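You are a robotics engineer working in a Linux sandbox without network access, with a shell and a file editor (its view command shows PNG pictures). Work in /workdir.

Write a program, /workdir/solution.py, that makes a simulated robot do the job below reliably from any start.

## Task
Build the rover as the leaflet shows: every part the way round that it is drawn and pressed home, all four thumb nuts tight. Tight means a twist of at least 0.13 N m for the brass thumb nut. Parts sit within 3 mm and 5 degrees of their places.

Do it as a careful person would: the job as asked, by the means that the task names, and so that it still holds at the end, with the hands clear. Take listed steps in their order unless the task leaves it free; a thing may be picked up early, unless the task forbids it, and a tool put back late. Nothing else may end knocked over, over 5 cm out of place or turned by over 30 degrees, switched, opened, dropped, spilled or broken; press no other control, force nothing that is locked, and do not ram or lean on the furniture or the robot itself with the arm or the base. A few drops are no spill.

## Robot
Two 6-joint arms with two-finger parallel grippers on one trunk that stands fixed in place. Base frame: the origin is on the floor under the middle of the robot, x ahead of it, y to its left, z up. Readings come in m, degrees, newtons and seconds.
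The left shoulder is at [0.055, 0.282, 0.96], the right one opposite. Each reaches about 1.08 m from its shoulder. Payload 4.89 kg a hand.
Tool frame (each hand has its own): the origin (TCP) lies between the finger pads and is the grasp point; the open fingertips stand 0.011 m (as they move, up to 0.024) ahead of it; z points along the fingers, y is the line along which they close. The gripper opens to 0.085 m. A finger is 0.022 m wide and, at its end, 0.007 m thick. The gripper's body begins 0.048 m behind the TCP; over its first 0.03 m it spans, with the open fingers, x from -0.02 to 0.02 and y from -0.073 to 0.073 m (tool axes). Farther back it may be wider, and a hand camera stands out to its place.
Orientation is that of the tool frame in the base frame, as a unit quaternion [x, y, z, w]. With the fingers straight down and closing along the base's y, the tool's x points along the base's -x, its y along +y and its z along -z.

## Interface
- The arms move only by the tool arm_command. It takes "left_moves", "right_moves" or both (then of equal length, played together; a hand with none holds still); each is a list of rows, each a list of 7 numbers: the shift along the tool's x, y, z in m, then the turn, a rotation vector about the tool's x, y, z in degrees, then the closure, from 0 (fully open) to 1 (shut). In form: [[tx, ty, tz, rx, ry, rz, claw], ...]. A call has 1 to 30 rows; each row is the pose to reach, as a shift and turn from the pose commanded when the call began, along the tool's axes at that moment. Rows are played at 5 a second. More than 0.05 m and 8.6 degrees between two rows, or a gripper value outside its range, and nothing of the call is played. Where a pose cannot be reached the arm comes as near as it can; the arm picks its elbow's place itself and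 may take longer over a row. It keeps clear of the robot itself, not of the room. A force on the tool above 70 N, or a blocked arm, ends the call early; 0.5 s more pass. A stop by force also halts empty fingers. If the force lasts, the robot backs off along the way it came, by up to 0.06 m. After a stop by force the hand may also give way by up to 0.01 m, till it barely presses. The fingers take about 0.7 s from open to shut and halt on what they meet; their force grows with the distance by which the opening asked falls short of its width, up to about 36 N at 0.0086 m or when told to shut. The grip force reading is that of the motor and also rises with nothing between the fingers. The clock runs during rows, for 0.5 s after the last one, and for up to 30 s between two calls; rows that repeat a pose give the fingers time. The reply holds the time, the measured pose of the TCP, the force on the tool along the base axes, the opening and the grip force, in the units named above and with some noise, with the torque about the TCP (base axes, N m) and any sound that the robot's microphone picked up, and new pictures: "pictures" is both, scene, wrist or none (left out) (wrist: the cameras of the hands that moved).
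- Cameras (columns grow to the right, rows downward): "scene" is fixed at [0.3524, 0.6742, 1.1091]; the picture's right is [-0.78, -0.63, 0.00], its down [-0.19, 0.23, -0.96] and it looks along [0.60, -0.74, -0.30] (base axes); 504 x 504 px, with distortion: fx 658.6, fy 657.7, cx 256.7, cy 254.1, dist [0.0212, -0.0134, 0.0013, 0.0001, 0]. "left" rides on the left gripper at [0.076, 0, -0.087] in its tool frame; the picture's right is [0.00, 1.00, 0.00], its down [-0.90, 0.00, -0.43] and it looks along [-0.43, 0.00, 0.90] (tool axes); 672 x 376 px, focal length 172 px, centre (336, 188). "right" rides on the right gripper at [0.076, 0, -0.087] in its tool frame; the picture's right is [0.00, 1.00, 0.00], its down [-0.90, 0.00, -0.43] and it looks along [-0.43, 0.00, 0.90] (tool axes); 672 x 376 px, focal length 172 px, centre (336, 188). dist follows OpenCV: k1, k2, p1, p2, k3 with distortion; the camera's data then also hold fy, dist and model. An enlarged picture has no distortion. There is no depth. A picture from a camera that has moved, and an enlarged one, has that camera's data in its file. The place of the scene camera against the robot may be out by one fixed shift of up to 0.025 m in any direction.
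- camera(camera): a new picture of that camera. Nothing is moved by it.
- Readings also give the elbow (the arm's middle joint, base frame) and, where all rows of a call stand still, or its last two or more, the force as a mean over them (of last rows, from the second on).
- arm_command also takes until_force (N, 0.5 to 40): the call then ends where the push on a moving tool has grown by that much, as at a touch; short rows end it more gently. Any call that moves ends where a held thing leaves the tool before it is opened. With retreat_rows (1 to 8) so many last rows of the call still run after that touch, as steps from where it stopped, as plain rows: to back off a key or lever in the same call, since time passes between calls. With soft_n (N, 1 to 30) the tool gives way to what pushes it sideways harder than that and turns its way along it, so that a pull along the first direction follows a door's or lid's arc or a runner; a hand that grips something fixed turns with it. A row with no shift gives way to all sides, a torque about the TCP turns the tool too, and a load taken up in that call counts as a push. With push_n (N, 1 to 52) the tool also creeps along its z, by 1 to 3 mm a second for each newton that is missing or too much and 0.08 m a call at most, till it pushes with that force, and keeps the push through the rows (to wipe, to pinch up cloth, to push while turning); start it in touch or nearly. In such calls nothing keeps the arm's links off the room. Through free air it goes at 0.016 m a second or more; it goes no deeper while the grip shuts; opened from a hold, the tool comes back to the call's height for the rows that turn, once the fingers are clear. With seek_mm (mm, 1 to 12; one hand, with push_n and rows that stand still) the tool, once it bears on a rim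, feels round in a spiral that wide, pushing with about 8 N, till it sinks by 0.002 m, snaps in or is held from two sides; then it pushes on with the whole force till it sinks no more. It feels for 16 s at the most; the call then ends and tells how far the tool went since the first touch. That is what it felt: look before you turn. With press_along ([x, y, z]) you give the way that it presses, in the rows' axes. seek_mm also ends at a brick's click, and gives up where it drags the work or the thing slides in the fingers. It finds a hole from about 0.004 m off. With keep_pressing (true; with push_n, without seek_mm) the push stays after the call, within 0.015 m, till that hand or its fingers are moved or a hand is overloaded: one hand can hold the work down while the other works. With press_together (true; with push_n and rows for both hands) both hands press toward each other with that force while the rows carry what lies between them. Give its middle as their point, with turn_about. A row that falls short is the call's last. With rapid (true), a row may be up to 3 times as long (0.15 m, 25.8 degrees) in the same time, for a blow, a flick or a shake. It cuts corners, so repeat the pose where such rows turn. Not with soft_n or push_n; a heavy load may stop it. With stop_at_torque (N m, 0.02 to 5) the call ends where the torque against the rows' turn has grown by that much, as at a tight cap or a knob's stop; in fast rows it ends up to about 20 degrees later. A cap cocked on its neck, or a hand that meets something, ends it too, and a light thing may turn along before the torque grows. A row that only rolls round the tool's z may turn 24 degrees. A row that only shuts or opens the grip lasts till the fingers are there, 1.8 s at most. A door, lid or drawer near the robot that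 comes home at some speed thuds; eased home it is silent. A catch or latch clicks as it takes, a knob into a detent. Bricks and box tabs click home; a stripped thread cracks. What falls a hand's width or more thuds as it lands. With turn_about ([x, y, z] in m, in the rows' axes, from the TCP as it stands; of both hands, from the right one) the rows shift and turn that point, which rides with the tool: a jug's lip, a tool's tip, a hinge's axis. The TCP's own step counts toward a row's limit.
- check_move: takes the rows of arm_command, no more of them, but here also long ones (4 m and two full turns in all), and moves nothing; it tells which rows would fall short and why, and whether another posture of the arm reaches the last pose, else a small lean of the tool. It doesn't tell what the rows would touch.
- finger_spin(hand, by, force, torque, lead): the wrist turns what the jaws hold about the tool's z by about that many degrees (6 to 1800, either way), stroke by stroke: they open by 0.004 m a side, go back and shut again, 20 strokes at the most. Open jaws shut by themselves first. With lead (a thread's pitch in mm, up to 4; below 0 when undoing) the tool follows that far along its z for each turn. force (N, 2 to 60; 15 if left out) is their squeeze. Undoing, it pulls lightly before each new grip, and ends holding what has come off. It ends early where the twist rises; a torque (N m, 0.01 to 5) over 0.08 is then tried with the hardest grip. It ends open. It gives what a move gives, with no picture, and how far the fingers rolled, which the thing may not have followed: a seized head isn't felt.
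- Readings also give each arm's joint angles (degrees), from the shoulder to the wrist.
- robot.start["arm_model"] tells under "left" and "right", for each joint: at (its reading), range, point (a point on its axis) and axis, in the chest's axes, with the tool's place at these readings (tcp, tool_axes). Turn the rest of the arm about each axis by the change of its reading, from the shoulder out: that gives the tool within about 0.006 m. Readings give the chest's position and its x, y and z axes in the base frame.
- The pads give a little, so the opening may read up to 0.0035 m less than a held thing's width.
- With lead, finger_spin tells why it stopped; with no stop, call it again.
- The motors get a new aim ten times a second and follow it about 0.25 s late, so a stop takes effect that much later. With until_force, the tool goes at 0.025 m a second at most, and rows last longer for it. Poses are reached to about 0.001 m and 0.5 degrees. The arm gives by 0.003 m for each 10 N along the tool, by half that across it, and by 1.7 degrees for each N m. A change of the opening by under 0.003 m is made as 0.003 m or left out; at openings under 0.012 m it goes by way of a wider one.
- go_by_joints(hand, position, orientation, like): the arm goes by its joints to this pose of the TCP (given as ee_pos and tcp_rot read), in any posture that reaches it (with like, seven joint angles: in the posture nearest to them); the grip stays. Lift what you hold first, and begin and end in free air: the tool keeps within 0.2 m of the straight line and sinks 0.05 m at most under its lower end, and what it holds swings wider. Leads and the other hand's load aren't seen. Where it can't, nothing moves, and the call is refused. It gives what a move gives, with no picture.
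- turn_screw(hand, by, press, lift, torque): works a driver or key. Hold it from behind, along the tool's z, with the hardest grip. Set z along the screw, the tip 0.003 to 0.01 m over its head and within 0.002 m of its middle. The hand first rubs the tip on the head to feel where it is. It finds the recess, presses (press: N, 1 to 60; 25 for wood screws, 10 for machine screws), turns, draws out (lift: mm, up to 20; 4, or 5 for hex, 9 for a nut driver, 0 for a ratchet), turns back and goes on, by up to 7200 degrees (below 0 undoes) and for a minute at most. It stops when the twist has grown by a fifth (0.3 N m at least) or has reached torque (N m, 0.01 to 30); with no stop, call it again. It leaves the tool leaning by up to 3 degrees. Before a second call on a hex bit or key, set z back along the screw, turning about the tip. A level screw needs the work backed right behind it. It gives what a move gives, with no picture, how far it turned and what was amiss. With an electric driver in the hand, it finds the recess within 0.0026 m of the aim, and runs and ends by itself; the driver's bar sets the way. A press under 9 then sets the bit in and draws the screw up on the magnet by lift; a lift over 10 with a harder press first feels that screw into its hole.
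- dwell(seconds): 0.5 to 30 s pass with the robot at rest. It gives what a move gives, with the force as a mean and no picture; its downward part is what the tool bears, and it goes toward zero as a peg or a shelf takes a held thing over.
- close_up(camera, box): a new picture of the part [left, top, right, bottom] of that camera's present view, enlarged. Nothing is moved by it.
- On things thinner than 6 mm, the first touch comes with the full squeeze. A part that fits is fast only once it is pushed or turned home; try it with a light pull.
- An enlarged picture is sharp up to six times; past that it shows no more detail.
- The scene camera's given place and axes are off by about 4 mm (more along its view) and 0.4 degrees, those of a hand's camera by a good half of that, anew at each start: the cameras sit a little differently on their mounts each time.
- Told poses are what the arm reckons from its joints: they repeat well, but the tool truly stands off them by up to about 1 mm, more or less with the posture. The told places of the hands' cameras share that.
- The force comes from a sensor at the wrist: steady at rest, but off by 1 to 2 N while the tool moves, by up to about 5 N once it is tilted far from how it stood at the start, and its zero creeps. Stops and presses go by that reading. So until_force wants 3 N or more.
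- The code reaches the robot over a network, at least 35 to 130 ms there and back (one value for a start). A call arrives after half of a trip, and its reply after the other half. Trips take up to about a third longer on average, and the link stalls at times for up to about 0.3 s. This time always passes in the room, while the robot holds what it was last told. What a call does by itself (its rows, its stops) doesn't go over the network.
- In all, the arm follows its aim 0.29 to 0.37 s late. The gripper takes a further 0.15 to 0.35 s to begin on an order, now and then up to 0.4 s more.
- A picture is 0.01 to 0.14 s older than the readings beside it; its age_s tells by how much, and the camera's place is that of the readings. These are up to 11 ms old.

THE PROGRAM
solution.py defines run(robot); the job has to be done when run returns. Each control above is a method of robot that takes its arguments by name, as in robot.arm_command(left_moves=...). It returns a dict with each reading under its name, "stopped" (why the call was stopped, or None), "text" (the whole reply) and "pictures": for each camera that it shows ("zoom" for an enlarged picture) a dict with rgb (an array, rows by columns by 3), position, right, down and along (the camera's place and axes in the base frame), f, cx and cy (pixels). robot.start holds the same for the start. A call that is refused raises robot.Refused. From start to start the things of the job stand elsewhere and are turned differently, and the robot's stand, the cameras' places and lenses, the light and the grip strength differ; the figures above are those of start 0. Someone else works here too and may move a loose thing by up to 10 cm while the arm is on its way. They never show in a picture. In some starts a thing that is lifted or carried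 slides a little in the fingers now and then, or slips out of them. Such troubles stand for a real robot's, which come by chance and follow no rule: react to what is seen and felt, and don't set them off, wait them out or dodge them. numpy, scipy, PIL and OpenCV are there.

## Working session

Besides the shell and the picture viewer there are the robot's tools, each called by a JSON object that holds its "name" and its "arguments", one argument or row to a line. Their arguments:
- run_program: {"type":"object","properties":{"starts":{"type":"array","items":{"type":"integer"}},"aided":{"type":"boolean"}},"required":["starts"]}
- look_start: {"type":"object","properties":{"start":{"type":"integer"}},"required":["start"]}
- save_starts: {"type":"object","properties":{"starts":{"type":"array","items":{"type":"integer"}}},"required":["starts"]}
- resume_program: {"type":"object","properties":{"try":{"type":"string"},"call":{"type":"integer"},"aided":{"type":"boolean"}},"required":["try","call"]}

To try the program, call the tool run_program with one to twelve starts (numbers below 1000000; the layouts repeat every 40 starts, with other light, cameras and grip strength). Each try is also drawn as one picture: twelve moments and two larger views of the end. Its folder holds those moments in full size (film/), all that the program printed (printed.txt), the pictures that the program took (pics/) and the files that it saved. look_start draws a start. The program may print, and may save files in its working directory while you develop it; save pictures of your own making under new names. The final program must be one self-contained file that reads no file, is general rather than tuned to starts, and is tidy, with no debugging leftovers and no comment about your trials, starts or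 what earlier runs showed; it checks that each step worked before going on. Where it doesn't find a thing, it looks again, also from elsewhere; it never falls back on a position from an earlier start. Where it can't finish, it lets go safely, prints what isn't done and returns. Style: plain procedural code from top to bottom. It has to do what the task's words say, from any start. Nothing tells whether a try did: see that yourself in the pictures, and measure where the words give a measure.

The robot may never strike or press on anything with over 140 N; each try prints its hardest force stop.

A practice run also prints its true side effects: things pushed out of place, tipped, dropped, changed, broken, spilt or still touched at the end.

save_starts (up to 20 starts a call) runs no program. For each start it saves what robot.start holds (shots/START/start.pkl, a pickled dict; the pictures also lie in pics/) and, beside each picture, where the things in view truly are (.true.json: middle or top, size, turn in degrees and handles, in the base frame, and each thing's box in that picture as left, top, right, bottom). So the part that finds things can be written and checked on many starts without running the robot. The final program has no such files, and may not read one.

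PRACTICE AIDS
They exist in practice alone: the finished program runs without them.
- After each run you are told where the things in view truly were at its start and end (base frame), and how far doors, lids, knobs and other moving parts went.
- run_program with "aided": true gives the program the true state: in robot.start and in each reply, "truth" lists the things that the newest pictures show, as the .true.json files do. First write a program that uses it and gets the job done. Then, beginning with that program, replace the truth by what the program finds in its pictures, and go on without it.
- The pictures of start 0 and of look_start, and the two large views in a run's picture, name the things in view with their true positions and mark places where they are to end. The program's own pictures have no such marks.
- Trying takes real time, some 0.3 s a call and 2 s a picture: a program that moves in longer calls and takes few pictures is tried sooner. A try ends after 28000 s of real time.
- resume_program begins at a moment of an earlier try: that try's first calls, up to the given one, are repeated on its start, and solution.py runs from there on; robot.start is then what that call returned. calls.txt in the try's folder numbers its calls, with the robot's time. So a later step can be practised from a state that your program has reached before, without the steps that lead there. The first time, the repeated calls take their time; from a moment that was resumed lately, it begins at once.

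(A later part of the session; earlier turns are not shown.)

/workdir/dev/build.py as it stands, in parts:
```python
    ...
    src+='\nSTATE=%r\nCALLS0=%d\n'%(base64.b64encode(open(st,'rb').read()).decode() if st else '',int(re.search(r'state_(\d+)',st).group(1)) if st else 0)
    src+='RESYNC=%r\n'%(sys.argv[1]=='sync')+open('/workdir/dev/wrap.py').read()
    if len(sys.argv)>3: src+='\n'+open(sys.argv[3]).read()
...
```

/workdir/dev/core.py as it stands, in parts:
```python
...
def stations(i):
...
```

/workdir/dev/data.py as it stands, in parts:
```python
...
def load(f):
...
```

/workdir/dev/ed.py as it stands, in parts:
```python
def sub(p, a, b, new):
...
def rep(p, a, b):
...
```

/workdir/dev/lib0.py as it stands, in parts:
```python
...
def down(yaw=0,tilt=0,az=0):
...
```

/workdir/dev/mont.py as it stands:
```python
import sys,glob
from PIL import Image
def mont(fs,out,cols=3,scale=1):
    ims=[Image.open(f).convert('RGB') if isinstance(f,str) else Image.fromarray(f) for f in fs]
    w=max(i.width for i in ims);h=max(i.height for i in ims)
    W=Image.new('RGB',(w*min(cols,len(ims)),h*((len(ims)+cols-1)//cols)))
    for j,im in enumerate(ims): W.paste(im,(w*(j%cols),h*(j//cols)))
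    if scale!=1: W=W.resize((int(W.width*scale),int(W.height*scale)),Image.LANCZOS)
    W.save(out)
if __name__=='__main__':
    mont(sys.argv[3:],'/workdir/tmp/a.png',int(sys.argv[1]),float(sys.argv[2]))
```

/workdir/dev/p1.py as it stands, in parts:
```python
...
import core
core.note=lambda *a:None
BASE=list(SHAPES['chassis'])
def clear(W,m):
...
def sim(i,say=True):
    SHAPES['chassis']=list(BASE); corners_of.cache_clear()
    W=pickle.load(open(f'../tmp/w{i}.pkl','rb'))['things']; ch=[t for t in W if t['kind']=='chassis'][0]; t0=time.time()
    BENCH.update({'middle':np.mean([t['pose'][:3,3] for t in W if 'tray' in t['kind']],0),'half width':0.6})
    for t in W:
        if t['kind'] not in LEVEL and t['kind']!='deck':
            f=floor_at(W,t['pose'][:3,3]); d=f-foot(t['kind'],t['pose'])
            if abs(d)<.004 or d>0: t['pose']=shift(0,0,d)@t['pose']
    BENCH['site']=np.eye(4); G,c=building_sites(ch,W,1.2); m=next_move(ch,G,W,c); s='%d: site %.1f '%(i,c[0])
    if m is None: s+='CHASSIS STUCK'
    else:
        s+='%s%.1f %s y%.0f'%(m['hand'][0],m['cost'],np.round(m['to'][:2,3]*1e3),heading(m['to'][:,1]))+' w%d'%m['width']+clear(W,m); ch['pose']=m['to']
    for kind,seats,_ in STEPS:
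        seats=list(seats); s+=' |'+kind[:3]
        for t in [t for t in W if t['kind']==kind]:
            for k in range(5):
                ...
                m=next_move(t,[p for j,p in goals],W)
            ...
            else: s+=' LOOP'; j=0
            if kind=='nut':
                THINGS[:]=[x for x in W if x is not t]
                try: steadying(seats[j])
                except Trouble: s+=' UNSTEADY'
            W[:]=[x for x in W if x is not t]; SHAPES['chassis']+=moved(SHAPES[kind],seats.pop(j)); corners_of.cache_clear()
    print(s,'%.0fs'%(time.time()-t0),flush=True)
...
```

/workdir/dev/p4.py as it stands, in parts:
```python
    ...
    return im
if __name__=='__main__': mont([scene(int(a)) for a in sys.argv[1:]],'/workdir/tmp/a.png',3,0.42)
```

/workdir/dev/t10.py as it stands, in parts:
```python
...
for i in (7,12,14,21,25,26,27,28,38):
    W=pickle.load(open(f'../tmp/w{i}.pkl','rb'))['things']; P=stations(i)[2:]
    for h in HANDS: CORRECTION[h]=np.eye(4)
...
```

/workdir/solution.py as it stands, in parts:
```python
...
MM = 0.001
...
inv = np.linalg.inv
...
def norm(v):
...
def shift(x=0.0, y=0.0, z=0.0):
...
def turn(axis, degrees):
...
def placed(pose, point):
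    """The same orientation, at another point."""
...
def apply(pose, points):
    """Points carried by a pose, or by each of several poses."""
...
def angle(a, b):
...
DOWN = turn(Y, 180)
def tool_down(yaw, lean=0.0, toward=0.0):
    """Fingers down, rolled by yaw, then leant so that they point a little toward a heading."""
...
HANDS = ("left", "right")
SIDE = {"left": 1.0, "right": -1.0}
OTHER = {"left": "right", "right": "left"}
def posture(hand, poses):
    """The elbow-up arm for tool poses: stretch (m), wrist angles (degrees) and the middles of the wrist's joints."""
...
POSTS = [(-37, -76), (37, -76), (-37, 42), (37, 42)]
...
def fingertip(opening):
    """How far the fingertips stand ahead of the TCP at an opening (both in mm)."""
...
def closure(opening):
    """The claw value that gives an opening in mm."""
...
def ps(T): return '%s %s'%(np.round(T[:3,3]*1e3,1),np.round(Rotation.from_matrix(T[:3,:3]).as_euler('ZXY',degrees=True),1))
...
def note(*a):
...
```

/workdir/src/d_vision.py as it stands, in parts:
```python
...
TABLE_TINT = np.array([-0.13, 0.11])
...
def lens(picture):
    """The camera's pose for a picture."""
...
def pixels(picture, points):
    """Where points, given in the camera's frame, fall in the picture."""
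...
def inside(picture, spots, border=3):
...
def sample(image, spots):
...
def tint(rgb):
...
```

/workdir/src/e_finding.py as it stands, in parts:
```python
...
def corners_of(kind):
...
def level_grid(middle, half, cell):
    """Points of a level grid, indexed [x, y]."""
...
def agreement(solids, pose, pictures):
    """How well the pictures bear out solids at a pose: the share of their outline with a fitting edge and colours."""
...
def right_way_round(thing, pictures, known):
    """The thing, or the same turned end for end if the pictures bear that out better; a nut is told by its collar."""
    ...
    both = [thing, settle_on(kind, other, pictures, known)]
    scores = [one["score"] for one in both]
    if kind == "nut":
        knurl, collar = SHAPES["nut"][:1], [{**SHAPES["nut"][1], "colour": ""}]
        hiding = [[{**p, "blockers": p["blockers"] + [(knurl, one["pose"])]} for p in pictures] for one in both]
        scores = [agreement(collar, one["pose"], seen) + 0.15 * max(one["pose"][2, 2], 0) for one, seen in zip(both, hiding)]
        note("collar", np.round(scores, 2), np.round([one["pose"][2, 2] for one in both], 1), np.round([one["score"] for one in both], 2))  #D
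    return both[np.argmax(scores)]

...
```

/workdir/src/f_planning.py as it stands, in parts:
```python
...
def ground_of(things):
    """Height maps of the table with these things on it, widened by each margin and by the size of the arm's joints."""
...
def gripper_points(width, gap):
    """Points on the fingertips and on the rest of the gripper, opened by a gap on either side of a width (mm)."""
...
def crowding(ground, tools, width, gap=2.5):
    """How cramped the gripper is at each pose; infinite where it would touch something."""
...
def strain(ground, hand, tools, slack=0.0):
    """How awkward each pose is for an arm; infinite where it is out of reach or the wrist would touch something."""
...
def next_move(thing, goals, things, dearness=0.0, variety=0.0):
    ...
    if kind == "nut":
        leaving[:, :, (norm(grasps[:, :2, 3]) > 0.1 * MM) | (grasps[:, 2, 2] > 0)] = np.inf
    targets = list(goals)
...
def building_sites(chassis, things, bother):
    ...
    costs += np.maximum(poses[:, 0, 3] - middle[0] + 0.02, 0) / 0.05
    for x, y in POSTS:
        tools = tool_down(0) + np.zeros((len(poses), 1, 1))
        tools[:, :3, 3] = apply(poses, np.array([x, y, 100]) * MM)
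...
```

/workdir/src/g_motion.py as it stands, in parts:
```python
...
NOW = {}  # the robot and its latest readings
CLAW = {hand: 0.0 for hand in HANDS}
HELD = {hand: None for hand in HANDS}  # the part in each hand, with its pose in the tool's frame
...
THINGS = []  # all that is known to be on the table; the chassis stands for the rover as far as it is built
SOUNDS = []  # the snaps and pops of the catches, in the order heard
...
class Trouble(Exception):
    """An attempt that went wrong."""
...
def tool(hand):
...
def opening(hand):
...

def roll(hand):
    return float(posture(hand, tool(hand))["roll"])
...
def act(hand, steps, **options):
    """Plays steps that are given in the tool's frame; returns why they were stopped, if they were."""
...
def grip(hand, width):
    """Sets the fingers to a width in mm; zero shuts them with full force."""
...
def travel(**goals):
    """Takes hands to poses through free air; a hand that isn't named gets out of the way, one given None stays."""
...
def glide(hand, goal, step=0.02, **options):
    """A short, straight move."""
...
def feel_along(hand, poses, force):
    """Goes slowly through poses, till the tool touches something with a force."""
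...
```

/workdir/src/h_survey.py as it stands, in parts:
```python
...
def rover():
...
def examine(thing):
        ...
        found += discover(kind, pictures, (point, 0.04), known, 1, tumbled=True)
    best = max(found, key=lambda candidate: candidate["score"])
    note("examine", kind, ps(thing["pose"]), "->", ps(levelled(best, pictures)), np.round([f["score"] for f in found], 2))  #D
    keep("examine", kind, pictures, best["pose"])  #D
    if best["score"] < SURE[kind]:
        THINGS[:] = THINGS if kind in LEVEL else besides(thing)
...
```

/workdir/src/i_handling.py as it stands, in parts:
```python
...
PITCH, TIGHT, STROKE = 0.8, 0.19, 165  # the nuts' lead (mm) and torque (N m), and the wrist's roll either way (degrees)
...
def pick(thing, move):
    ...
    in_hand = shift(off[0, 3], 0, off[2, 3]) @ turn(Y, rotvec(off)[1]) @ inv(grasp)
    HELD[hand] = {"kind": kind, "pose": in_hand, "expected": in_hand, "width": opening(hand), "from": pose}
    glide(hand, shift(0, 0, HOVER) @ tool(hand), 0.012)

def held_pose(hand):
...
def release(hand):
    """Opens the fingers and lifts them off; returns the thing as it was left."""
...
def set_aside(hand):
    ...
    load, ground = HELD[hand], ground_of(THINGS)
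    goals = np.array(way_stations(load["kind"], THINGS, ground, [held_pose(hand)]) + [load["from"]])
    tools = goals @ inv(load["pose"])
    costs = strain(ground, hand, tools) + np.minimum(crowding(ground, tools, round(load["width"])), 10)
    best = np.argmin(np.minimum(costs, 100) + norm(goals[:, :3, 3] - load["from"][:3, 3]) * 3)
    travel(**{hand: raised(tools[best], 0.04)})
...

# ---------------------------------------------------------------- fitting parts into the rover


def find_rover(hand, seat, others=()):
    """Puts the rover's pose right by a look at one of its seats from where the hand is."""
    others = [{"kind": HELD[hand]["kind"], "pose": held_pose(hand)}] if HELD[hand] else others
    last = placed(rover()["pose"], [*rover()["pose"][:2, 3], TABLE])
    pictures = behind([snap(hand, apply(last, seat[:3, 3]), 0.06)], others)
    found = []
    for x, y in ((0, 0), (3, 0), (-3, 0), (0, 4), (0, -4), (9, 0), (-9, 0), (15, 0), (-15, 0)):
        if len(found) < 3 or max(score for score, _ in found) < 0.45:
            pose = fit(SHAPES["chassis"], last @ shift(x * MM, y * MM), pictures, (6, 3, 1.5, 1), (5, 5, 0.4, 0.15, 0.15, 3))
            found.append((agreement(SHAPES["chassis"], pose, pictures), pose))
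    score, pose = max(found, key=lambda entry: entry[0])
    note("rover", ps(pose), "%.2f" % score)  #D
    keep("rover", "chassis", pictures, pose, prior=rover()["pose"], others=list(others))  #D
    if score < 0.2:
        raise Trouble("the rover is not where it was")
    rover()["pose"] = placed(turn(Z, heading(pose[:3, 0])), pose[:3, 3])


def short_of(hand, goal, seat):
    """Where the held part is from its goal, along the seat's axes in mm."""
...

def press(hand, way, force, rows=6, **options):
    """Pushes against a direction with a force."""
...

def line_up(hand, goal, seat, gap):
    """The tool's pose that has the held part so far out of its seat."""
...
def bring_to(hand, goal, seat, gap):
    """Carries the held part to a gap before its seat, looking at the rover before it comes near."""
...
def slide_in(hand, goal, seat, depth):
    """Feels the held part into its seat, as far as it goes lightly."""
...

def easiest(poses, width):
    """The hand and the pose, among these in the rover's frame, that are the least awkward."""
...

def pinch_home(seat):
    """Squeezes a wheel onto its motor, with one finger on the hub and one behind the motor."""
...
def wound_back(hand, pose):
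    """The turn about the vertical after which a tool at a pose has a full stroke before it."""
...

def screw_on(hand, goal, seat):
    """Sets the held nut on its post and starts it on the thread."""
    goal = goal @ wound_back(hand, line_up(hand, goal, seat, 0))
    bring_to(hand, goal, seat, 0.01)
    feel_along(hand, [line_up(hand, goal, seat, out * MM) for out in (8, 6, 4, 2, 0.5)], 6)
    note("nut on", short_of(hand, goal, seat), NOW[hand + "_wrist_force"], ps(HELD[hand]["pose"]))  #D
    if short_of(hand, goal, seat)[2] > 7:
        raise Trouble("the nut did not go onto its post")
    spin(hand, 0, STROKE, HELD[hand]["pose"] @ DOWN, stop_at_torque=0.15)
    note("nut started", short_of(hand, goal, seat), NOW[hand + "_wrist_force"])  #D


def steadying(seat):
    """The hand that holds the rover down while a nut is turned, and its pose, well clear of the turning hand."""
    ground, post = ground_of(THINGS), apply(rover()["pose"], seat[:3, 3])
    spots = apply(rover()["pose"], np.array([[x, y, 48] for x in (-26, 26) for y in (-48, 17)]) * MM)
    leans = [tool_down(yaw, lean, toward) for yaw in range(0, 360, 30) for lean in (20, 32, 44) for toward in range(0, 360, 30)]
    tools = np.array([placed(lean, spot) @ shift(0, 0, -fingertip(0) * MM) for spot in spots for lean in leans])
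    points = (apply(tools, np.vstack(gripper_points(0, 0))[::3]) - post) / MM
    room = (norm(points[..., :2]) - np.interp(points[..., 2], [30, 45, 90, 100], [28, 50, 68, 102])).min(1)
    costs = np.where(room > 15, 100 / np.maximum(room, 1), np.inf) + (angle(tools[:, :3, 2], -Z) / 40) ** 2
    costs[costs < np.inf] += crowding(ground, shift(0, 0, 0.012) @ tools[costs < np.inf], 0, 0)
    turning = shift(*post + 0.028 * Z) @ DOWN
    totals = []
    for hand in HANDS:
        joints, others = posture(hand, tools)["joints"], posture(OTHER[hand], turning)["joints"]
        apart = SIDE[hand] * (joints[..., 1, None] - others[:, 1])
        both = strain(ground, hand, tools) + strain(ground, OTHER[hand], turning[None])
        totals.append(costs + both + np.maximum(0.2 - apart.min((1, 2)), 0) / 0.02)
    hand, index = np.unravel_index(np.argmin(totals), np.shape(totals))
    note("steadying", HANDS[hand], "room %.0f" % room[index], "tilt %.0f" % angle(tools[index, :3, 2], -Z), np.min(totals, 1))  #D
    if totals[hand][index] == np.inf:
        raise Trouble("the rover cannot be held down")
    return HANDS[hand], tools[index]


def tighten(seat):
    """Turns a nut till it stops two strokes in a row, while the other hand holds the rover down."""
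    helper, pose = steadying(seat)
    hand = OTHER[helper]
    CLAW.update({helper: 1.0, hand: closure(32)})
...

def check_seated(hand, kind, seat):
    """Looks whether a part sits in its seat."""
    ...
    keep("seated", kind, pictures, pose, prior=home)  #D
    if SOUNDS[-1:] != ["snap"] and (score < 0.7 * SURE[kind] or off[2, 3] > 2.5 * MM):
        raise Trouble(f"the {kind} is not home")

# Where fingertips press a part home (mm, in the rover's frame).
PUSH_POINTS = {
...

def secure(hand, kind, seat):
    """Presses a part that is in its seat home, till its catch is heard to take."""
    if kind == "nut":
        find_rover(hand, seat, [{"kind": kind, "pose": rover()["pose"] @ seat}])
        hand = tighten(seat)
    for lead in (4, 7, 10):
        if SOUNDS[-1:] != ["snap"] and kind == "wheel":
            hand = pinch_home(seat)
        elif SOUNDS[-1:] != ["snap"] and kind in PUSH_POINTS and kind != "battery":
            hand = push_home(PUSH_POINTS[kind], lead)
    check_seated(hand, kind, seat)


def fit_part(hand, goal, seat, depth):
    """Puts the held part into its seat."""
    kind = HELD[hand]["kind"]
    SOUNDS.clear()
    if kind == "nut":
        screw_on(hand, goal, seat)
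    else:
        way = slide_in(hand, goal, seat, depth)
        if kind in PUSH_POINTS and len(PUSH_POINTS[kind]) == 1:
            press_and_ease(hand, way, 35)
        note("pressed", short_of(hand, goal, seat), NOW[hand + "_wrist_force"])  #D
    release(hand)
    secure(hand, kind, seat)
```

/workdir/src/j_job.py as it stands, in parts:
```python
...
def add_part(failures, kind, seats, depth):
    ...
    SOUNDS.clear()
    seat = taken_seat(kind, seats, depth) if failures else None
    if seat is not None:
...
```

```bash
cd /workdir; cp -r src tmp/src_029; cat > tmp/e.py <<'EOF'
import sys; sys.path.insert(0,'/workdir/dev')
from ed import *
H='/workdir/src/i_handling.py'; J='/workdir/src/j_job.py'; E='/workdir/src/e_finding.py'; S='/workdir/src/h_survey.py'; F='/workdir/src/f_planning.py'; G='/workdir/src/g_motion.py'
# A
rep(E,'''        scores = [agreement(collar, one["pose"], seen) + 0.15 * max(one["pose"][2, 2], 0) for one, seen in zip(both, hiding)]
''','''        scores += np.array([agreement(collar, one["pose"], seen) + 0.11 * max(one["pose"][2, 2], 0) for one, seen in zip(both, hiding)])
''')
rep(E,'''    scores = [one["score"] for one in both]
''','''    scores = np.array([one["score"] for one in both])
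''')
rep(S,'''    best = max(found, key=lambda candidate: candidate["score"])
''','''    best = max(found, key=lambda candidate: candidate["score"])
    if kind in ("nut", "deck", "board", "battery"):
        best = right_way_round(best, pictures, known)
''')
# B
rep(F,'(grasps[:, 2, 2] > 0)] = np.inf','(grasps[:, 2, 2] > -0.999)] = np.inf')
rep(F,'''    for x, y in POSTS:
        tools = tool_down(0)''','''    for x, y in POSTS + [(0, 76)]:
        tools = tool_down(0)''')
rep(G,'''def roll(hand):''','''def force_on(hand):
    return np.array(NOW[hand + "_wrist_force"])


def roll(hand):''')
# E
rep(H,'''((0, 0), (3, 0), (-3, 0), (0, 4), (0, -4), (9, 0), (-9, 0), (15, 0), (-15, 0))''','''((0, 0), (3, 0), (-3, 0), (0, 4), (0, -4), (9, 0), (-9, 0), (0, 9), (0, -9), (15, 0), (-15, 0))''')
rep(H,'''    if score < 0.2:
''','''    if score < (0.14 if norm((pose - last)[:3, 3]) < 2.5 * MM else 0.2):
''')
sub(H,'def press(hand','def line_up','''def press(hand, way, force, count=6, aside=np.zeros(3), **options):
    """Pushes against a direction with a force for so many rows, drifting aside meanwhile."""
    spin = tool(hand)[:3, :3]
    steps = [shift(*share * aside @ spin) for share in np.linspace(0, 1, count)]
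    return act(hand, steps, push_n=force, press_along=(-way @ spin).tolist(), **options)


''')
sub(H,'def easiest(','def pinch_home','''def easiest(poses, width, hands=HANDS):
    """The hand and the pose, among these in the rover's frame, that are the least awkward."""
    tools, ground = rover()["pose"] @ np.array(poses), ground_of(THINGS)
    room = crowding(ground, shift(0, 0, 0.006) @ tools, width, 0)
    costs = [strain(ground, hand, tools) + np.minimum(room, 20) + norm((tool(hand) - tools[0])[:3, 3]) * 3 for hand in hands]
    rolls = [abs(posture(hand, tools)["roll"] - roll(hand)) / 200 for hand in hands]
    hand, index = np.unravel_index(np.argmin(np.add(costs, rolls)), np.shape(costs))
    note("easiest", hands[hand], room[index], costs[hand][index])  #D
    return hands[hand], poses[index]


def steadying(kind, point):
    """The hand that can hold the rover down while the other works from above at a point, and its pose."""
    ground, working = ground_of(THINGS), shift(*point) @ DOWN
    spots = apply(rover()["pose"], np.array(HOLD_POINTS[kind]) * MM)
    leans = [tool_down(yaw, lean, toward) for yaw in range(0, 360, 30) for lean in (20, 32, 44) for toward in range(0, 360, 30)]
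    tools = np.array([placed(lean, spot) @ shift(0, 0, -fingertip(0) * MM) for spot in spots for lean in leans])
    points = (apply(tools, np.vstack(gripper_points(0, 0))[::3]) - point) / MM
    room = (norm(points[..., :2]) - np.interp(points[..., 2], [2, 17, 62, 72], [28, 50, 68, 102])).min(1)
    costs = np.where(room > 15, 100 / np.maximum(room, 1), np.inf) + (angle(tools[:, :3, 2], -Z) / 40) ** 2
    costs[costs < np.inf] += crowding(ground, shift(0, 0, 0.012) @ tools[costs < np.inf], 0, 0)
    totals = []
    for hand in HANDS:
        joints, others = posture(hand, tools)["joints"], posture(OTHER[hand], working)["joints"]
        apart = SIDE[hand] * (joints[..., 1, None] - others[:, 1])
        both = strain(ground, hand, tools) + strain(ground, OTHER[hand], working[None])
        totals.append(costs + both + np.maximum(0.2 - apart.min((1, 2)), 0) / 0.02)
    hand, index = np.unravel_index(np.argmin(totals), np.shape(totals))
    note("steadying", HANDS[hand], "room %.0f" % room[index], "tilt %.0f" % angle(tools[index, :3, 2], -Z), np.min(totals, 1))  #D
    if totals[hand][index] == np.inf:
        raise Trouble("the rover cannot be held down")
    return HANDS[hand], tools[index]


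def hold_down(kind, point, force):
    """Sets one hand on the rover to keep it from tipping or turning; returns the hand that is free to work."""
    helper, pose = steadying(kind, apply(rover()["pose"], point))
    CLAW[helper] = 1.0
    travel(**{helper: shift(0, 0, 0.02) @ pose})
    feel_along(helper, [shift(0, 0, -0.002) @ pose], 5)
    press(helper, Z, force, keep_pressing=True)
    note("holding", ps(placed(tool(helper) @ inv(pose), (tool(helper) - pose)[:3, 3])))  #D
    return OTHER[helper]


def come_over(hand, pose, kind, seat):
    """Takes the working hand over a pose in the rover's frame and looks, while the other hand holds on if it has to."""
    travel(**{hand: shift(0, 0, 0.03) @ rover()["pose"] @ pose}, **{OTHER[hand]: None} if kind in HOLD_POINTS else {})
    find_rover(hand, seat, [{"kind": kind, "pose": rover()["pose"] @ seat}])


def let_up(hand):
    """Lifts off the hand that held the rover down while this one worked."""
    glide(OTHER[hand], shift(0, 0, 0.04) @ tool(OTHER[hand]), 0.012)
    travel(**{hand: None})


def caught():
    return SOUNDS[-1:] == ["snap"]


def push_home(kind, seat):
    """Presses a part home with the shut fingers, giving way sideways so that it does not jam in its socket."""
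    point = (np.array(PUSH_POINTS[kind]) + fingertip(0) * Z) * MM
    hands = [hold_down(kind, point, 24)] if kind in HOLD_POINTS else HANDS
    hand, pose = easiest([placed(tool_down(yaw), point) for yaw in range(0, 360, 180 if kind == "sensor" else 30)], 0, hands)
    CLAW[hand] = 1.0
    come_over(hand, pose, kind, seat)
    unloaded = force_on(hand)
    feel_along(hand, [shift(0, 0, height) @ rover()["pose"] @ pose for height in (0.02, 0.001)], 8)
    press(hand, Z, 42, 10)
    for _ in range(3):
        note("pushed", ps(placed(tool(hand) @ inv(rover()["pose"] @ pose), (tool(hand) - rover()["pose"] @ pose)[:3, 3])), force_on(hand) - unloaded, force_on(OTHER[hand]))  #D
        if not caught() and kind != "battery":
            press(hand, Z, 44, 10, np.clip(force_on(hand) - unloaded, -10, 10) * [1, 1, 0] * 0.3 * MM)
    glide(hand, shift(0, 0, 0.06) @ tool(hand))
    if kind in HOLD_POINTS:
        let_up(hand)
    return hand


''')
sub(H,'def screw_on(','def check_seated','''def screw_on(hand, goal, seat):
    """Sets the held nut on its post and starts it on the thread."""
    goal = goal @ wound_back(hand, line_up(hand, goal, seat, 0))
    bring_to(hand, goal, seat, 0.01)
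    stroke = np.array([line_up(hand, goal @ turn(Z, spun), seat, 0) for spun in range(0, 360, 30)])
    if posture(hand, stroke)["stretch"].max() > 0.813 or angle(stroke[0, :3, 2], -Z) > 20:
        raise Trouble("the nut sits askew in the fingers")
    feel_along(hand, [line_up(hand, goal, seat, out * MM) for out in (8, 6, 4, 2, 0.5)], 6)
    note("nut on", short_of(hand, goal, seat), NOW[hand + "_wrist_force"], ps(HELD[hand]["pose"]))  #D
    if not 1.5 < short_of(hand, goal, seat)[2] < 7.5:
        raise Trouble("the nut did not meet its thread")
    spin(hand, 0, STROKE, HELD[hand]["pose"] @ DOWN, stop_at_torque=0.15)
    note("nut started", short_of(hand, goal, seat), NOW[hand + "_wrist_force"])  #D


def comes_off(hand, seat):
    """Pulls lightly at a nut, and keeps it in the hand if it is not on its thread."""
    nut, before = inv(tool(hand)) @ rover()["pose"] @ seat, tool(hand)
    grip(hand, 0)
    if opening(hand) > 17 and not feel_along(hand, [shift(0, 0, 0.015) @ before], 6):
        HELD[hand] = {"kind": "nut", "pose": nut, "expected": nut, "width": opening(hand), "from": NOW["picked from"]}
    return bool(HELD[hand])


def tighten(seat):
    """Turns a nut till it stops two strokes in a row, while the other hand holds the rover down."""
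    grasp = shift(0, 0, (fingertip(20) + 4.5) * MM) @ DOWN
    hand = hold_down("nut", (seat @ grasp)[:3, 3], 14)
    grasp = seat @ wound_back(hand, rover()["pose"] @ seat @ grasp) @ grasp
    CLAW[hand] = closure(32)
    come_over(hand, grasp, "nut", seat)
    feel_along(hand, [shift(0, 0, height) @ rover()["pose"] @ grasp for height in (0.02, 0)], 6)
    note("at nut", ps(inv(rover()["pose"] @ grasp) @ tool(hand)))  #D
    stops = 0
    for _ in range(11):
        begun = roll(hand)
        stops = stops + 1 if spin(hand, 0, min(begun + 70 if stops else STROKE, STROKE), stop_at_torque=TIGHT) else 0
        note("stroke", ps(tool(hand)), round(begun), round(roll(hand)), NOW[hand + "_gripper_force"], NOW[OTHER[hand] + "_wrist_force"])  #D
        if stops == 2 or opening(hand) < 17:
            break
        spin(hand, 29, min(roll(hand), STROKE - 70) if stops else -STROKE)
    if stops == 2 or not comes_off(hand, seat):
        grip(hand, 30)
    glide(hand, shift(0, 0, 0.045) @ tool(hand), 0.012)
    let_up(hand)
    if stops < 2:
        raise Trouble("the nut did not get tight")
    return hand


''')
rep(H,'''if SOUNDS[-1:] != ["snap"] and (score''','''if not caught() and (score''')
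sub(H,'# Where fingertips press a part home',None,'''def secure(hand, kind, seat):
    """Makes a part that is in its seat fast: a nut is tightened, and a part with a catch pressed till that is heard."""
    if kind in HOLD_POINTS:
        find_rover(hand, seat, [{"kind": kind, "pose": rover()["pose"] @ seat}])
    if kind == "nut":
        hand = tighten(seat)
    elif kind == "battery":
        hand = push_home(kind, seat)
    elif kind not in ("spacer", "deck"):
        for _ in range(3):
            if not caught():
                hand = pinch_home(seat) if kind == "wheel" else push_home(kind, seat)
        if not caught():
            print(f"The catch of the {kind} was not heard to take.")
    check_seated(hand, kind, seat)


def fit_part(hand, goal, seat, depth):
    """Puts the held part into its seat."""
    kind = HELD[hand]["kind"]
    SOUNDS.clear()
    if kind == "nut":
        screw_on(hand, goal, seat)
    else:
        way = slide_in(hand, goal, seat, depth)
        if kind in PUSH_POINTS and kind not in HOLD_POINTS:
            press(hand, way, 35, 8)
            note("pressed at", ps(inv(rover()["pose"]) @ tool(hand)))  #D
            press(hand, way, 2, 4)
        note("pressed", short_of(hand, goal, seat), NOW[hand + "_wrist_force"])  #D
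    release(hand)
    secure(hand, kind, seat)
''')
rep(H,'''# ---------------------------------------------------------------- fitting parts into the rover

''','''# ---------------------------------------------------------------- fitting parts into the rover

# Where the shut fingers press a part home (mm, in the rover's frame).
PUSH_POINTS = {
    "battery": (0, -26, 34),
    "bumper": (0, 76, 36),
    "red motor": (36, -18, 39.5),
    "blue motor": (-36, -18, 39.5),
    "board": (0, -8, 61.5),
    "sensor": (0, 67.5, 76.4),
    "lamp": (0, -72, 75.6),
}
# Where the other hand may hold the rover down while a part is made fast.
HOLD_POINTS = {
    "bumper": [(0, -68, 17), (0, -38, 34)],
    "nut": [(x, y, 48) for x in (-26, 26) for y in (-48, 17)],
    "sensor": [(0, -72, 55)],
}

''')
rep(H,'''"width": opening(hand), "from": pose}
''','''"width": opening(hand)}
    NOW["picked from"] = pose
''')
rep(H,''', "width": opening(hand), "from": NOW["picked from"]}''',''', "width": opening(hand)}''')
rep(H,'''[held_pose(hand)]) + [load["from"]])''','''[held_pose(hand)]) + [NOW["picked from"]])''')
rep(H,'''load["from"][:3, 3]) * 3)''','''NOW["picked from"][:3, 3]) * 3)''')
# D
rep(J,'''    SOUNDS.clear()
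    seat = taken''','''    seat = taken''')
rep(J,'''    corners_of.cache_clear()
''','''    corners_of.cache_clear()
    SOUNDS.clear()
''')
rep('/workdir/dev/p1.py','''            if kind=='nut':
                THINGS[:]=[x for x in W if x is not t]
                try: steadying(seats[j])
                except Trouble: s+=' UNSTEADY'
''','''            if kind in HOLD_POINTS:
                THINGS[:]=[x for x in W if x is not t]
                pt=seats[j][:3,3]+0.028*Z if kind=='nut' else (np.array(PUSH_POINTS[kind])+fingertip(0)*Z)*MM
                LAST.clear()
                try: steadying(kind,apply(ch['pose'],pt)); s+='{%s%.0f}'%(LAST[1][0],LAST[-1].min()) if LAST[-1].min()>6 or kind!='nut' else ''
                except Trouble: s+=' UNSTEADY'
''')
rep('/workdir/dev/p1.py','''core.note=lambda *a:None''','''LAST=[]
core.note=lambda *a:LAST.extend(a)''')
EOF
python tmp/e.py && python dev/build.py final && python -m pyflakes solution.py 2>&1 | head; cd dev; (python p1.py $(seq 0 2 38) > ../tmp/p1a.txt 2>&1 &); python p1.py $(seq 1 2 39) > ../tmp/p1b.txt 2>&1; sleep 20; cat ../tmp/p1a.txt ../tmp/p1b.txt | sort -n | cut -c1-260
```

```text
python3.13: No module named pyflakes
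0: site 5.7 l11.3 [825. -61.] y90 w78 [blue motor 2] |bat L7(15/15) |bum R20(31/60)> L7(60/30){r3} |red L6(16/15) |blu R3 |whe L3 R4(14/15) |spa L2 L3(14/15) L3(15/15) L5(30/30) |dec L14(14/15)> L4(15/15) |nut R7 R12(16/15)> R2 R2 R4{l21} |boa R2 |sen R7(58/30
{'chassis': 704, 'bumper': 4056, 'battery': 2134, 'red motor': 2880, 'wheel': 720, 'spacer': 720, 'deck': 116, 'nut': 720, 'board': 1258, 'lamp': 1436, 'sensor': 1470, 'blue motor': 2880} 7.53066611289978 [544, 1167]
{'chassis': 704, 'bumper': 4056, 'battery': 2134, 'red motor': 2880, 'wheel': 720, 'spacer': 720, 'deck': 116, 'nut': 720, 'board': 1258, 'lamp': 1436, 'sensor': 1470, 'blue motor': 2880} 7.9709312915802 [544, 1167]
1: site 3.5 l7.3 [734.  41.] y90 w32 [blue motor 2] |bat L5 |bum R27> R18(45/45)> L6(60/30){r3} |red L4 |blu R3 |whe L3 R3 |spa L2 L3 L3 |dec L3 |nut R12> R2 R3 R2 R3 |boa R3 |sen R15(13/15)> R6(45/45){r3} |lam R15> R6(60/30) 35s
2: site 4.6 l8.1 [784.  85.] y0 w32 |bat L4 |bum R5(13/15){r7} |red L4 |blu R5 |whe L3 R3 |spa L3 L3(15/15) L3 L3 |dec L2 |nut R12(15/15)> R3 R3 R3 R15(24/60)> L2 |boa R2 |sen R7(43/45){r6} |lam R8(34/60) 19s
3: site 3.4 r7.1 [783.  32.] y-90 w32 |bat L6 |bum R3{l3} |red L4 |blu R4(16/15) |whe L3 R4(15/15) |spa L3 L3 L3 L3(16/15) |dec L3 |nut R2 R3 R3 R13(8/30)> L2 |boa R3 |sen L20(44/45)> L6(60/30){l3} |lam R19(15/0)> R6(60/30) 21s
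4: site 3.1 r7.5 [798. -59.] y90 w32 |bat L7 |bum R3(13/0){r3} |red L5(14/15) |blu R4 |whe L3 R3 |spa L2 L3(15/15) L3(15/15) R4(15/15) |dec L4 |nut R3 R12(14/15)> R2 R3 R12(12/15)> R3 |boa R2 |sen R6(47/45){r3} |lam R8(35/60) 19s
5: site 3.1 r7.2 [779.  -5.] y0 w32 |bat L6 |bum R3{r8} |red L4 |blu R4 |whe L3 R3 |spa L2 L3 L3(15/15) L3(15/15) |dec L3 |nut R3 R2 R12(16/15)> R2 R4 |boa R3 |sen R14> R6(45/45){r6} |lam R8(49/45) 17s
6: site 3.5 r7.9 [793. -51.] y-90 w32 |bat L4 |bum R3{l3} |red L4 |blu R4 |whe L3 R3 |spa L3 L2 L4(15/15) L4(15/15) |dec L3 |nut R2 R3 R3 R13(13/15)> L3 |boa R3(14/15) |sen R7(59/30){l3} |lam R8(50/45) 16s
7: site 5.2 l9.3 [826.  21.] y-90 w32 |bat L4 |bum R3{l3} |red L4 |blu R16> R4(15/15) |whe L3 R4(15/15) |spa L3 L5(29/30) L3 L5(29/30) |dec L4(14/15) |nut R13> R2 R4 R12(11/15)> R3 L3 |boa R3(14/15) |sen L24(44/45)> L6(45/45){l3} |lam R14(52/45) 22s
8: site 3.4 r7.2 [685. -60.] y-90 w32 [blue motor 2] |bat L4 |bum R17(31/60)> R6(60/30){l3} |red L4 |blu L3 |whe L3 R3 |spa L3 L3 L2 L3 |dec L3 |nut R3 R3 R4 R3 |boa R6(28/15) |sen R15> L6(60/30){l3} |lam R8(50/45) 25s
9: site 2.9 l6.9 [735.  60.] y-30 w32 |bat L5 |bum R18(30/60)> R6(60/30){l4} |red R5 |blu L4 |whe L3 R3 |spa L2 L2 L3 L3 |dec L2 |nut R2 R3{l7} R3 R5(26/0){r7} |boa R3 |sen R15> R6(60/30){l3} |lam R16> R6(60/30) 25s
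10: site 3.4 r7.5 [744.  -2.] y-75 w32 [bumper 2] |bat L4 |bum R17(45/45)> R6(60/30){l3} |red L4 |blu R4 |whe L3 R3 |spa L2 L2 L2 L3 |dec L3 |nut R2 R3 R3 R4 |boa R2 |sen R9(61/30){l3} |lam R17(9/30)> R6(60/30) 28s
11: site 3.6 l7.5 [747.  21.] y90 w32 [sensor 2] |bat L4 |bum R3{r3} |red L4 |blu R4 |whe L3 R3 |spa L3 L2 L3 L3(16/15) |dec L4(10/15) |nut R2 R3 R3(12/0) R3 |boa R3 |sen R6(45/45){r3} |lam R8(49/45) 19s
12: site 3.7 l7.4 [800.  25.] y-90 w32 |bat L4 |bum R18(30/60)> R6(60/30){l3} |red L4 |blu L4 |whe L3 R4(15/15) |spa L3 L3 L3 L3(15/15) |dec L3 |nut R3 R19(16/45)> L2 R3 R13(30/30)> L2 |boa R13(11/15)> R2 |sen R9(57/30){l3} |lam R8(48/45) 27s
13: site 4.6 l8.2 [776.  99.] y0 w32 |bat L4 |bum R5(13/15){r7} |red L4 |blu L4 |whe L3 R4(15/15) |spa L3(15/15) L3 L3 L3 |dec L4 |nut R3 R2 R14(18/15)> R2 L3 |boa R3 |sen R14> R6(45/45){r6} |lam R15> R6(60/30) 20s
14: site 6.6 l12.9 [825.  63.] y-90 w32 [nut 2] |bat L4 |bum R18(42/45)> R6(60/30){l3} |red L4 |blu L6(14/15) |whe L3 R5(15/21) |spa L3 L3 L3 L3(15/15) |dec L5(14/15) |nut R2 R21> L12(30/30)> L2 L14(45/45)> L2 R22(15/15)> L13(30/30)> L3{r21} |boa R3(14/15) |se
15: site 7.7 r13.9 [835.  31.] y90 w78 [blue motor 2] [sensor 2] |bat L5 |bum L20(29/60)> L6(60/30){r3} |red L5(16/15) |blu R3 |whe L3 R4(15/15) |spa L3 L3 L3(14/15) L4(15/15) |dec L5 |nut R4 R3 R2 L5(32/0) |boa R3(15/15) |sen R6(45/45){r3} |lam R19(40/45)> L6
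16: site 2.3 r6.2 [730. -62.] y-90 w32 |bat L6 |bum R3{l3} |red L4 |blu R4 |whe L3 R3 |spa L3 L3 L3 |dec L3 |nut R2 R12(9/30)> R2 R3 R4 |boa R2 |sen R7(42/45){l3} |lam R8(50/45) 15s
17: site 2.2 l5.7 [706. -10.] y-15 w32 |bat L6 |bum R18(30/60)> R6(60/30){l5} |red L4 |blu R4 |whe L3 R3 |spa L2 L3 L2 L3 |dec L2 |nut R2 R12> R2 R3 R3 |boa R3 |sen R8(46/45){l4} |lam R17(11/15)> R6(60/30) 26s
18: site 2.4 r5.9 [725.  51.] y0 w32 |bat L4 |bum R17(27/60)> R6(60/30){r7} |red L4 |blu R4 |whe L3 R3 |spa L3 L3 L3 L7(45/45) |dec L3 |nut R3 R2 R2 R13(16/30)> R2 |boa R2 |sen R6(57/30){r6} |lam R8(48/45) 22s
19: site 4.9 l9.1 [783.  69.] y-90 w32 [blue motor 2] |bat L4 |bum R18(29/60)> R7(60/30){l3} |red L4 |blu L3 |whe L3 R4(15/15) |spa L3 L3 L3 L3(15/15) |dec L3 |nut R2 R4 R4{r6} R12> L3 |boa R3(16/15) |sen L9(44/60){l3} |lam R9(51/45) 25s
20: site 3.8 l8.3 [806.  20.] y-90 w32 |bat L4 |bum R17(28/60)> R6(60/30){l3} |red L5 |blu L4 |whe L3 R4(14/15) |spa L3 L2 L3 L3(15/15) |dec L3 |nut R2 R3 R3{r6} R12(14/15)> L2 |boa R3(14/15) |sen R14(14/15)> L6(45/45){l3} |lam R9(51/45) 23s
21: site 3.9 l7.9 [724.  81.] y0 w32 [bumper 3] |bat L5 |bum R17(30/60)> R6(60/30){r7} |red L4 |blu R4 |whe L3 R3 |spa L2 L3 L2 L3 |dec L3 |nut R3 R11(14/15)> R2 R4 R4(29/0) |boa R3 |sen R14(12/15)> R6(45/45){r5} |lam R15> R6(60/30) 31s
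22: site 2.5 l6.2 [729.  -3.] y-75 w32 |bat L4 |bum R18(29/60)> R6(60/30){l3} |red L4 |blu R4 |whe L3 R3 |spa L3 L3 L3 L3 |dec L2 |nut R3 R3 R4 R3 |boa R2 |sen R15(15/0)> R6(60/30){l3} |lam R8(49/45) 25s
23: site 2.4 l6.4 [725.  75.] y-30 w32 |bat L5 |bum R3{l4} |red R7 |blu R4 |whe L3 R3 |spa L2 L2 L2 L3 |dec L3 |nut R2 R3{l7} R3 R12> R3{r7} |boa R2 |sen R7(58/30){l3} |lam R18> R6(60/30) 21s
24: site 3.0 r6.8 [786. -60.] y90 w32 |bat L4 |bum R20(30/60)> R7(60/30){r3} |red L4(15/15) |blu R4 |whe L3 R3 |spa L3 L3 L3(15/15) L5(29/30) |dec L3 |nut R3 R2 R2 R3 |boa R2 |sen R14> R6(45/45){r3} |lam R11(52/45) 22s
25: site 4.6 l8.3 [793.  81.] y75 w32 |bat L4 |bum R5(11/15){r3} |red L4 |blu R4 |whe L3 R4(15/15) |spa L3 L2 R8(28/60) L3(13/15) |dec L3 |nut R12(15/15)> L2 R3 R14(44/45)> R2 R3 |boa R2 |sen NONE{r3} |lam R8(34/60) 24s
26: site 3.8 l7.5 [804.  43.] y-90 w32 |bat L4 |bum R18(32/60)> R6(60/30){l3} |red L4 |blu L4 |whe R3 L3 |spa L3 L3 L2 L11(30/60) |dec L3 |nut R12> R2 R5(13/0) R4 R11> L3 |boa R3(15/15) |sen R21(29/30)> L6(45/45){l3} |lam R9(49/45) 27s
27: site 3.1 l7.1 [724.  86.] y-30 w32 |bat L4 |bum R3{l4} |red R5 |blu R4 |whe L3 R3 |spa L2 L3 L3 L3 |dec L2 |nut R2 R2{l7} R3(21/0) R3{r7} |boa R2 |sen R17> R6(60/30){l4} |lam R15(10/15)> R6(60/30) 22s
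28: site 2.4 l6.3 [749.  10.] y-60 w32 |bat L5 |bum R3{l3} |red L4 |blu L4 |whe L3 R3 |spa L2 L2 L2 L3 |dec L3 |nut R4(15/0) R3 R3{r6} R4 |boa R2 |sen R14> R6(60/30){l3} |lam R17(15/0)> R6(60/30) 24s
29: site 3.3 l7.2 [675.  81.] y90 w32 [blue motor 2] |bat L4 |bum R5(25/0){r3} |red L4 |blu R3 |whe L3 R3 |spa L2 L2 L3 L3 |dec L3 |nut R3 R3 R3 R3 |boa R2 |sen R6(58/30){r3} |lam R8(47/45) 25s
30: site 6.2 r11.6 [820.  36.] y-90 w78 [nut 3] |bat L4 |bum R19(42/45)> R7(60/30){l3} |red L4(15/15) |blu R5(16/15) |whe L4 R4(15/15) |spa L3 L3 L3 L3(15/15) |dec L6(14/15) |nut R2 R3 R6 R15(46/45)> L2 |boa R3(16/15) |sen R30(44/60)> R16> L7(45/45){l3} |lam R
31: site 3.4 l7.0 [723.  32.] y0 w32 [blue motor 2] |bat L5 |bum NONE{r7} |red L4 |blu R4 |whe L3 R3 |spa L2 L3 L2 L3 |dec L2 |nut R2 R12(12/15)> R2 R2 R3 |boa R5(12/15) |sen R14(14/15)> R6(60/30){r5} |lam R18(15/15)> R6(60/30) 39s
32: site 4.7 l9.0 [784.  41.] y-90 w32 [blue motor 2] |bat L6 |bum R18(45/45)> R7(60/30){l3} |red L4 |blu R4(15/15) |whe L3 R4(15/15) |spa L3(15/15) L3 L3 L10(32/60) |dec L3 |nut R2 R5 R3 L3(12/0) |boa R3 |sen L14(16/15)> L6(60/30){l3} |lam R18(30/0)> R6(60/30
33: site 5.1 l9.3 [824.  20.] y-90 w32 |bat L6 |bum R18(29/60)> R6(60/30){l3} |red L4 |blu R5(16/15) |whe R3 L4(14/15) |spa L4(15/15) L3 L3 L3(11/15) |dec NONE |nut R11> R2 R12(15/15)> R3 R4 L3 |boa R4 |sen R16(29/30)> L6(45/45){l3} |lam R16> R6(60/30) 35s
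34: site 2.2 r6.0 [599.  37.] y-60 w32 |bat L5 |bum R18(30/60)> R6(60/30){l3} |red L5(15/15) |blu R4 |whe L3 R3 |spa L2 L3 L2 L3 |dec L2 |nut R2 R2 R3{r6} R3 |boa R5(15/15) |sen R6(59/30){l3} |lam R8(51/45) 28s
35: site 5.3 l10.6 [839.  22.] y90 w78 |bat L5 |bum R28> R17(30/60)> R6(60/30){r3} |red L5(16/15) |blu R4 |whe L3 R4(15/15) |spa L2 L3(15/15) L3(15/15) L4(15/15) |dec L6(16/15) |nut L3 R3 R12(17/15)> R2 R13(31/30)> L3 |boa R4 |sen R25(60/60)> R6(45/45){r3} |la
36: site 5.8 r11.2 [836. -32.] y-90 w78 [nut 2] |bat L5 |bum R3{l3} |red L4 |blu R4(15/15) |whe L3 R4(15/15) |spa L4(30/30) L2 L3(16/15) L3 |dec L5(14/15) |nut R2 R3 R5(27/0){r6} R13(14/15)> L3{r6} |boa R3 |sen R17> L6(45/45){l3} |lam R8(49/45) 26s
37: site 2.8 l6.4 [754.  78.] y-45 w32 |bat L5 |bum R18(29/60)> R6(60/30){l3} |red L4 |blu R4 |whe L3 R3 |spa L2 L2 L2 L3 |dec L2 |nut R3 R2{r6} R3 R3{l7} |boa R2 |sen L15(26/0)> L6(60/30){l3} |lam R12(42/60) 29s
38: site 2.3 r5.8 [741.   5.] y0 w32 |bat L4 |bum R3(13/0){r7} |red L4 |blu R4 |whe L3 R3 |spa L3 L3 L3 L3 |dec L2 |nut R11> R2 R2 R3 R2 |boa R3 |sen R15(17/30)> R6(45/45){r6} |lam R8(49/45) 24s
39: site 4.7 l8.2 [798.  90.] y-60 w32 |bat L4 |bum R18(30/60)> R6(60/30){l4} |red L4 |blu L4 |whe L3 R3 |spa L3 L3 L2 L3(15/15) |dec L2 |nut R2 R3{r6} R13(30/30)> L2 R12> L3{r13} |boa R3 |sen R18(15/15)> L6(45/45){l4} |lam R15> R6(60/30) 32s
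```

```bash
cd /workdir/dev; cat > p6.py <<'EOF'
from core import *
ims=[]
for i in map(int,sys.argv[1:]):
    W=pickle.load(open(f'../tmp/w{i}.pkl','rb'))['things']; P=stations(i)[2:]
    mid=np.mean([t['pose'][:3,3] for t in W if 'tray' in t['kind']],0)
    g=level_grid(mid+[-0.04,0,0],(0.24,0.5),0.002)[::-1,::-1]
    best=np.full(g.shape[:2],9.0); im=np.zeros(g.shape)
    for p in P:
        s=pixels(p,apply(inv(lens(p)),g)); d=np.where(inside(p,s),norm(g-lens(p)[:3,3]),9)
        c=sample(p['rgb'],s); m=d<best; im[m]=c[m]; best[m]=d[m]
    im=np.clip(im,0,255).astype(np.uint8)
    r=np.argmin(abs(g[:,0,0]-(mid[0]-0.15))); im[r,::4]=(255,0,255)
    # table edge by column median
    t=tint(im.astype(np.float32)); ok=(norm(t[...,:2]-TABLE_TINT)<0.08).mean(1)
    e=np.flatnonzero(ok>0.3)[-1]; print(i,'mid',mid[:2].round(3),'edge-mid %.3f'%(g[e,0,0]-mid[0]))
    cv2.putText(im,str(i),(5,20),0,0.7,(255,0,255),2); ims.append(im)
mont(ims[:6],'/workdir/tmp/a.png',2,1.0)
EOF
python p6.py 0 14 35 36 34 39 1 2 3 4 5 6 7 8 9 10 11 12 13 15 30 33
```

```text
0 mid [ 0.89 -0.02] edge-mid -0.186
14 mid [0.88 0.02] edge-mid -0.176
35 mid [0.87 0.03] edge-mid -0.172
36 mid [ 0.89 -0.06] edge-mid -0.190
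34 mid [0.63 0.04] edge-mid -0.182
39 mid [0.84 0.08] edge-mid -0.186
1 mid [0.78 0.08] edge-mid -0.186
2 mid [0.84 0.07] edge-mid -0.200
3 mid [0.83 0.08] edge-mid -0.188
4 mid [ 0.85 -0.07] edge-mid -0.202
5 mid [ 0.84 -0.03] edge-mid -0.192
6 mid [ 0.83 -0.07] edge-mid -0.188
7 mid [0.89 0.03] edge-mid -0.188
8 mid [ 0.73 -0.07] edge-mid -0.188
9 mid [0.73 0.03] edge-mid -0.186
10 mid [ 0.78 -0.02] edge-mid -0.186
11 mid [0.8  0.07] edge-mid -0.202
12 mid [0.84 0.04] edge-mid -0.194
13 mid [0.84 0.09] edge-mid -0.186
15 mid [0.89 0.03] edge-mid -0.188
30 mid [0.88 0.09] edge-mid -0.184
33 mid [ 0.88 -0.02] edge-mid -0.188
```

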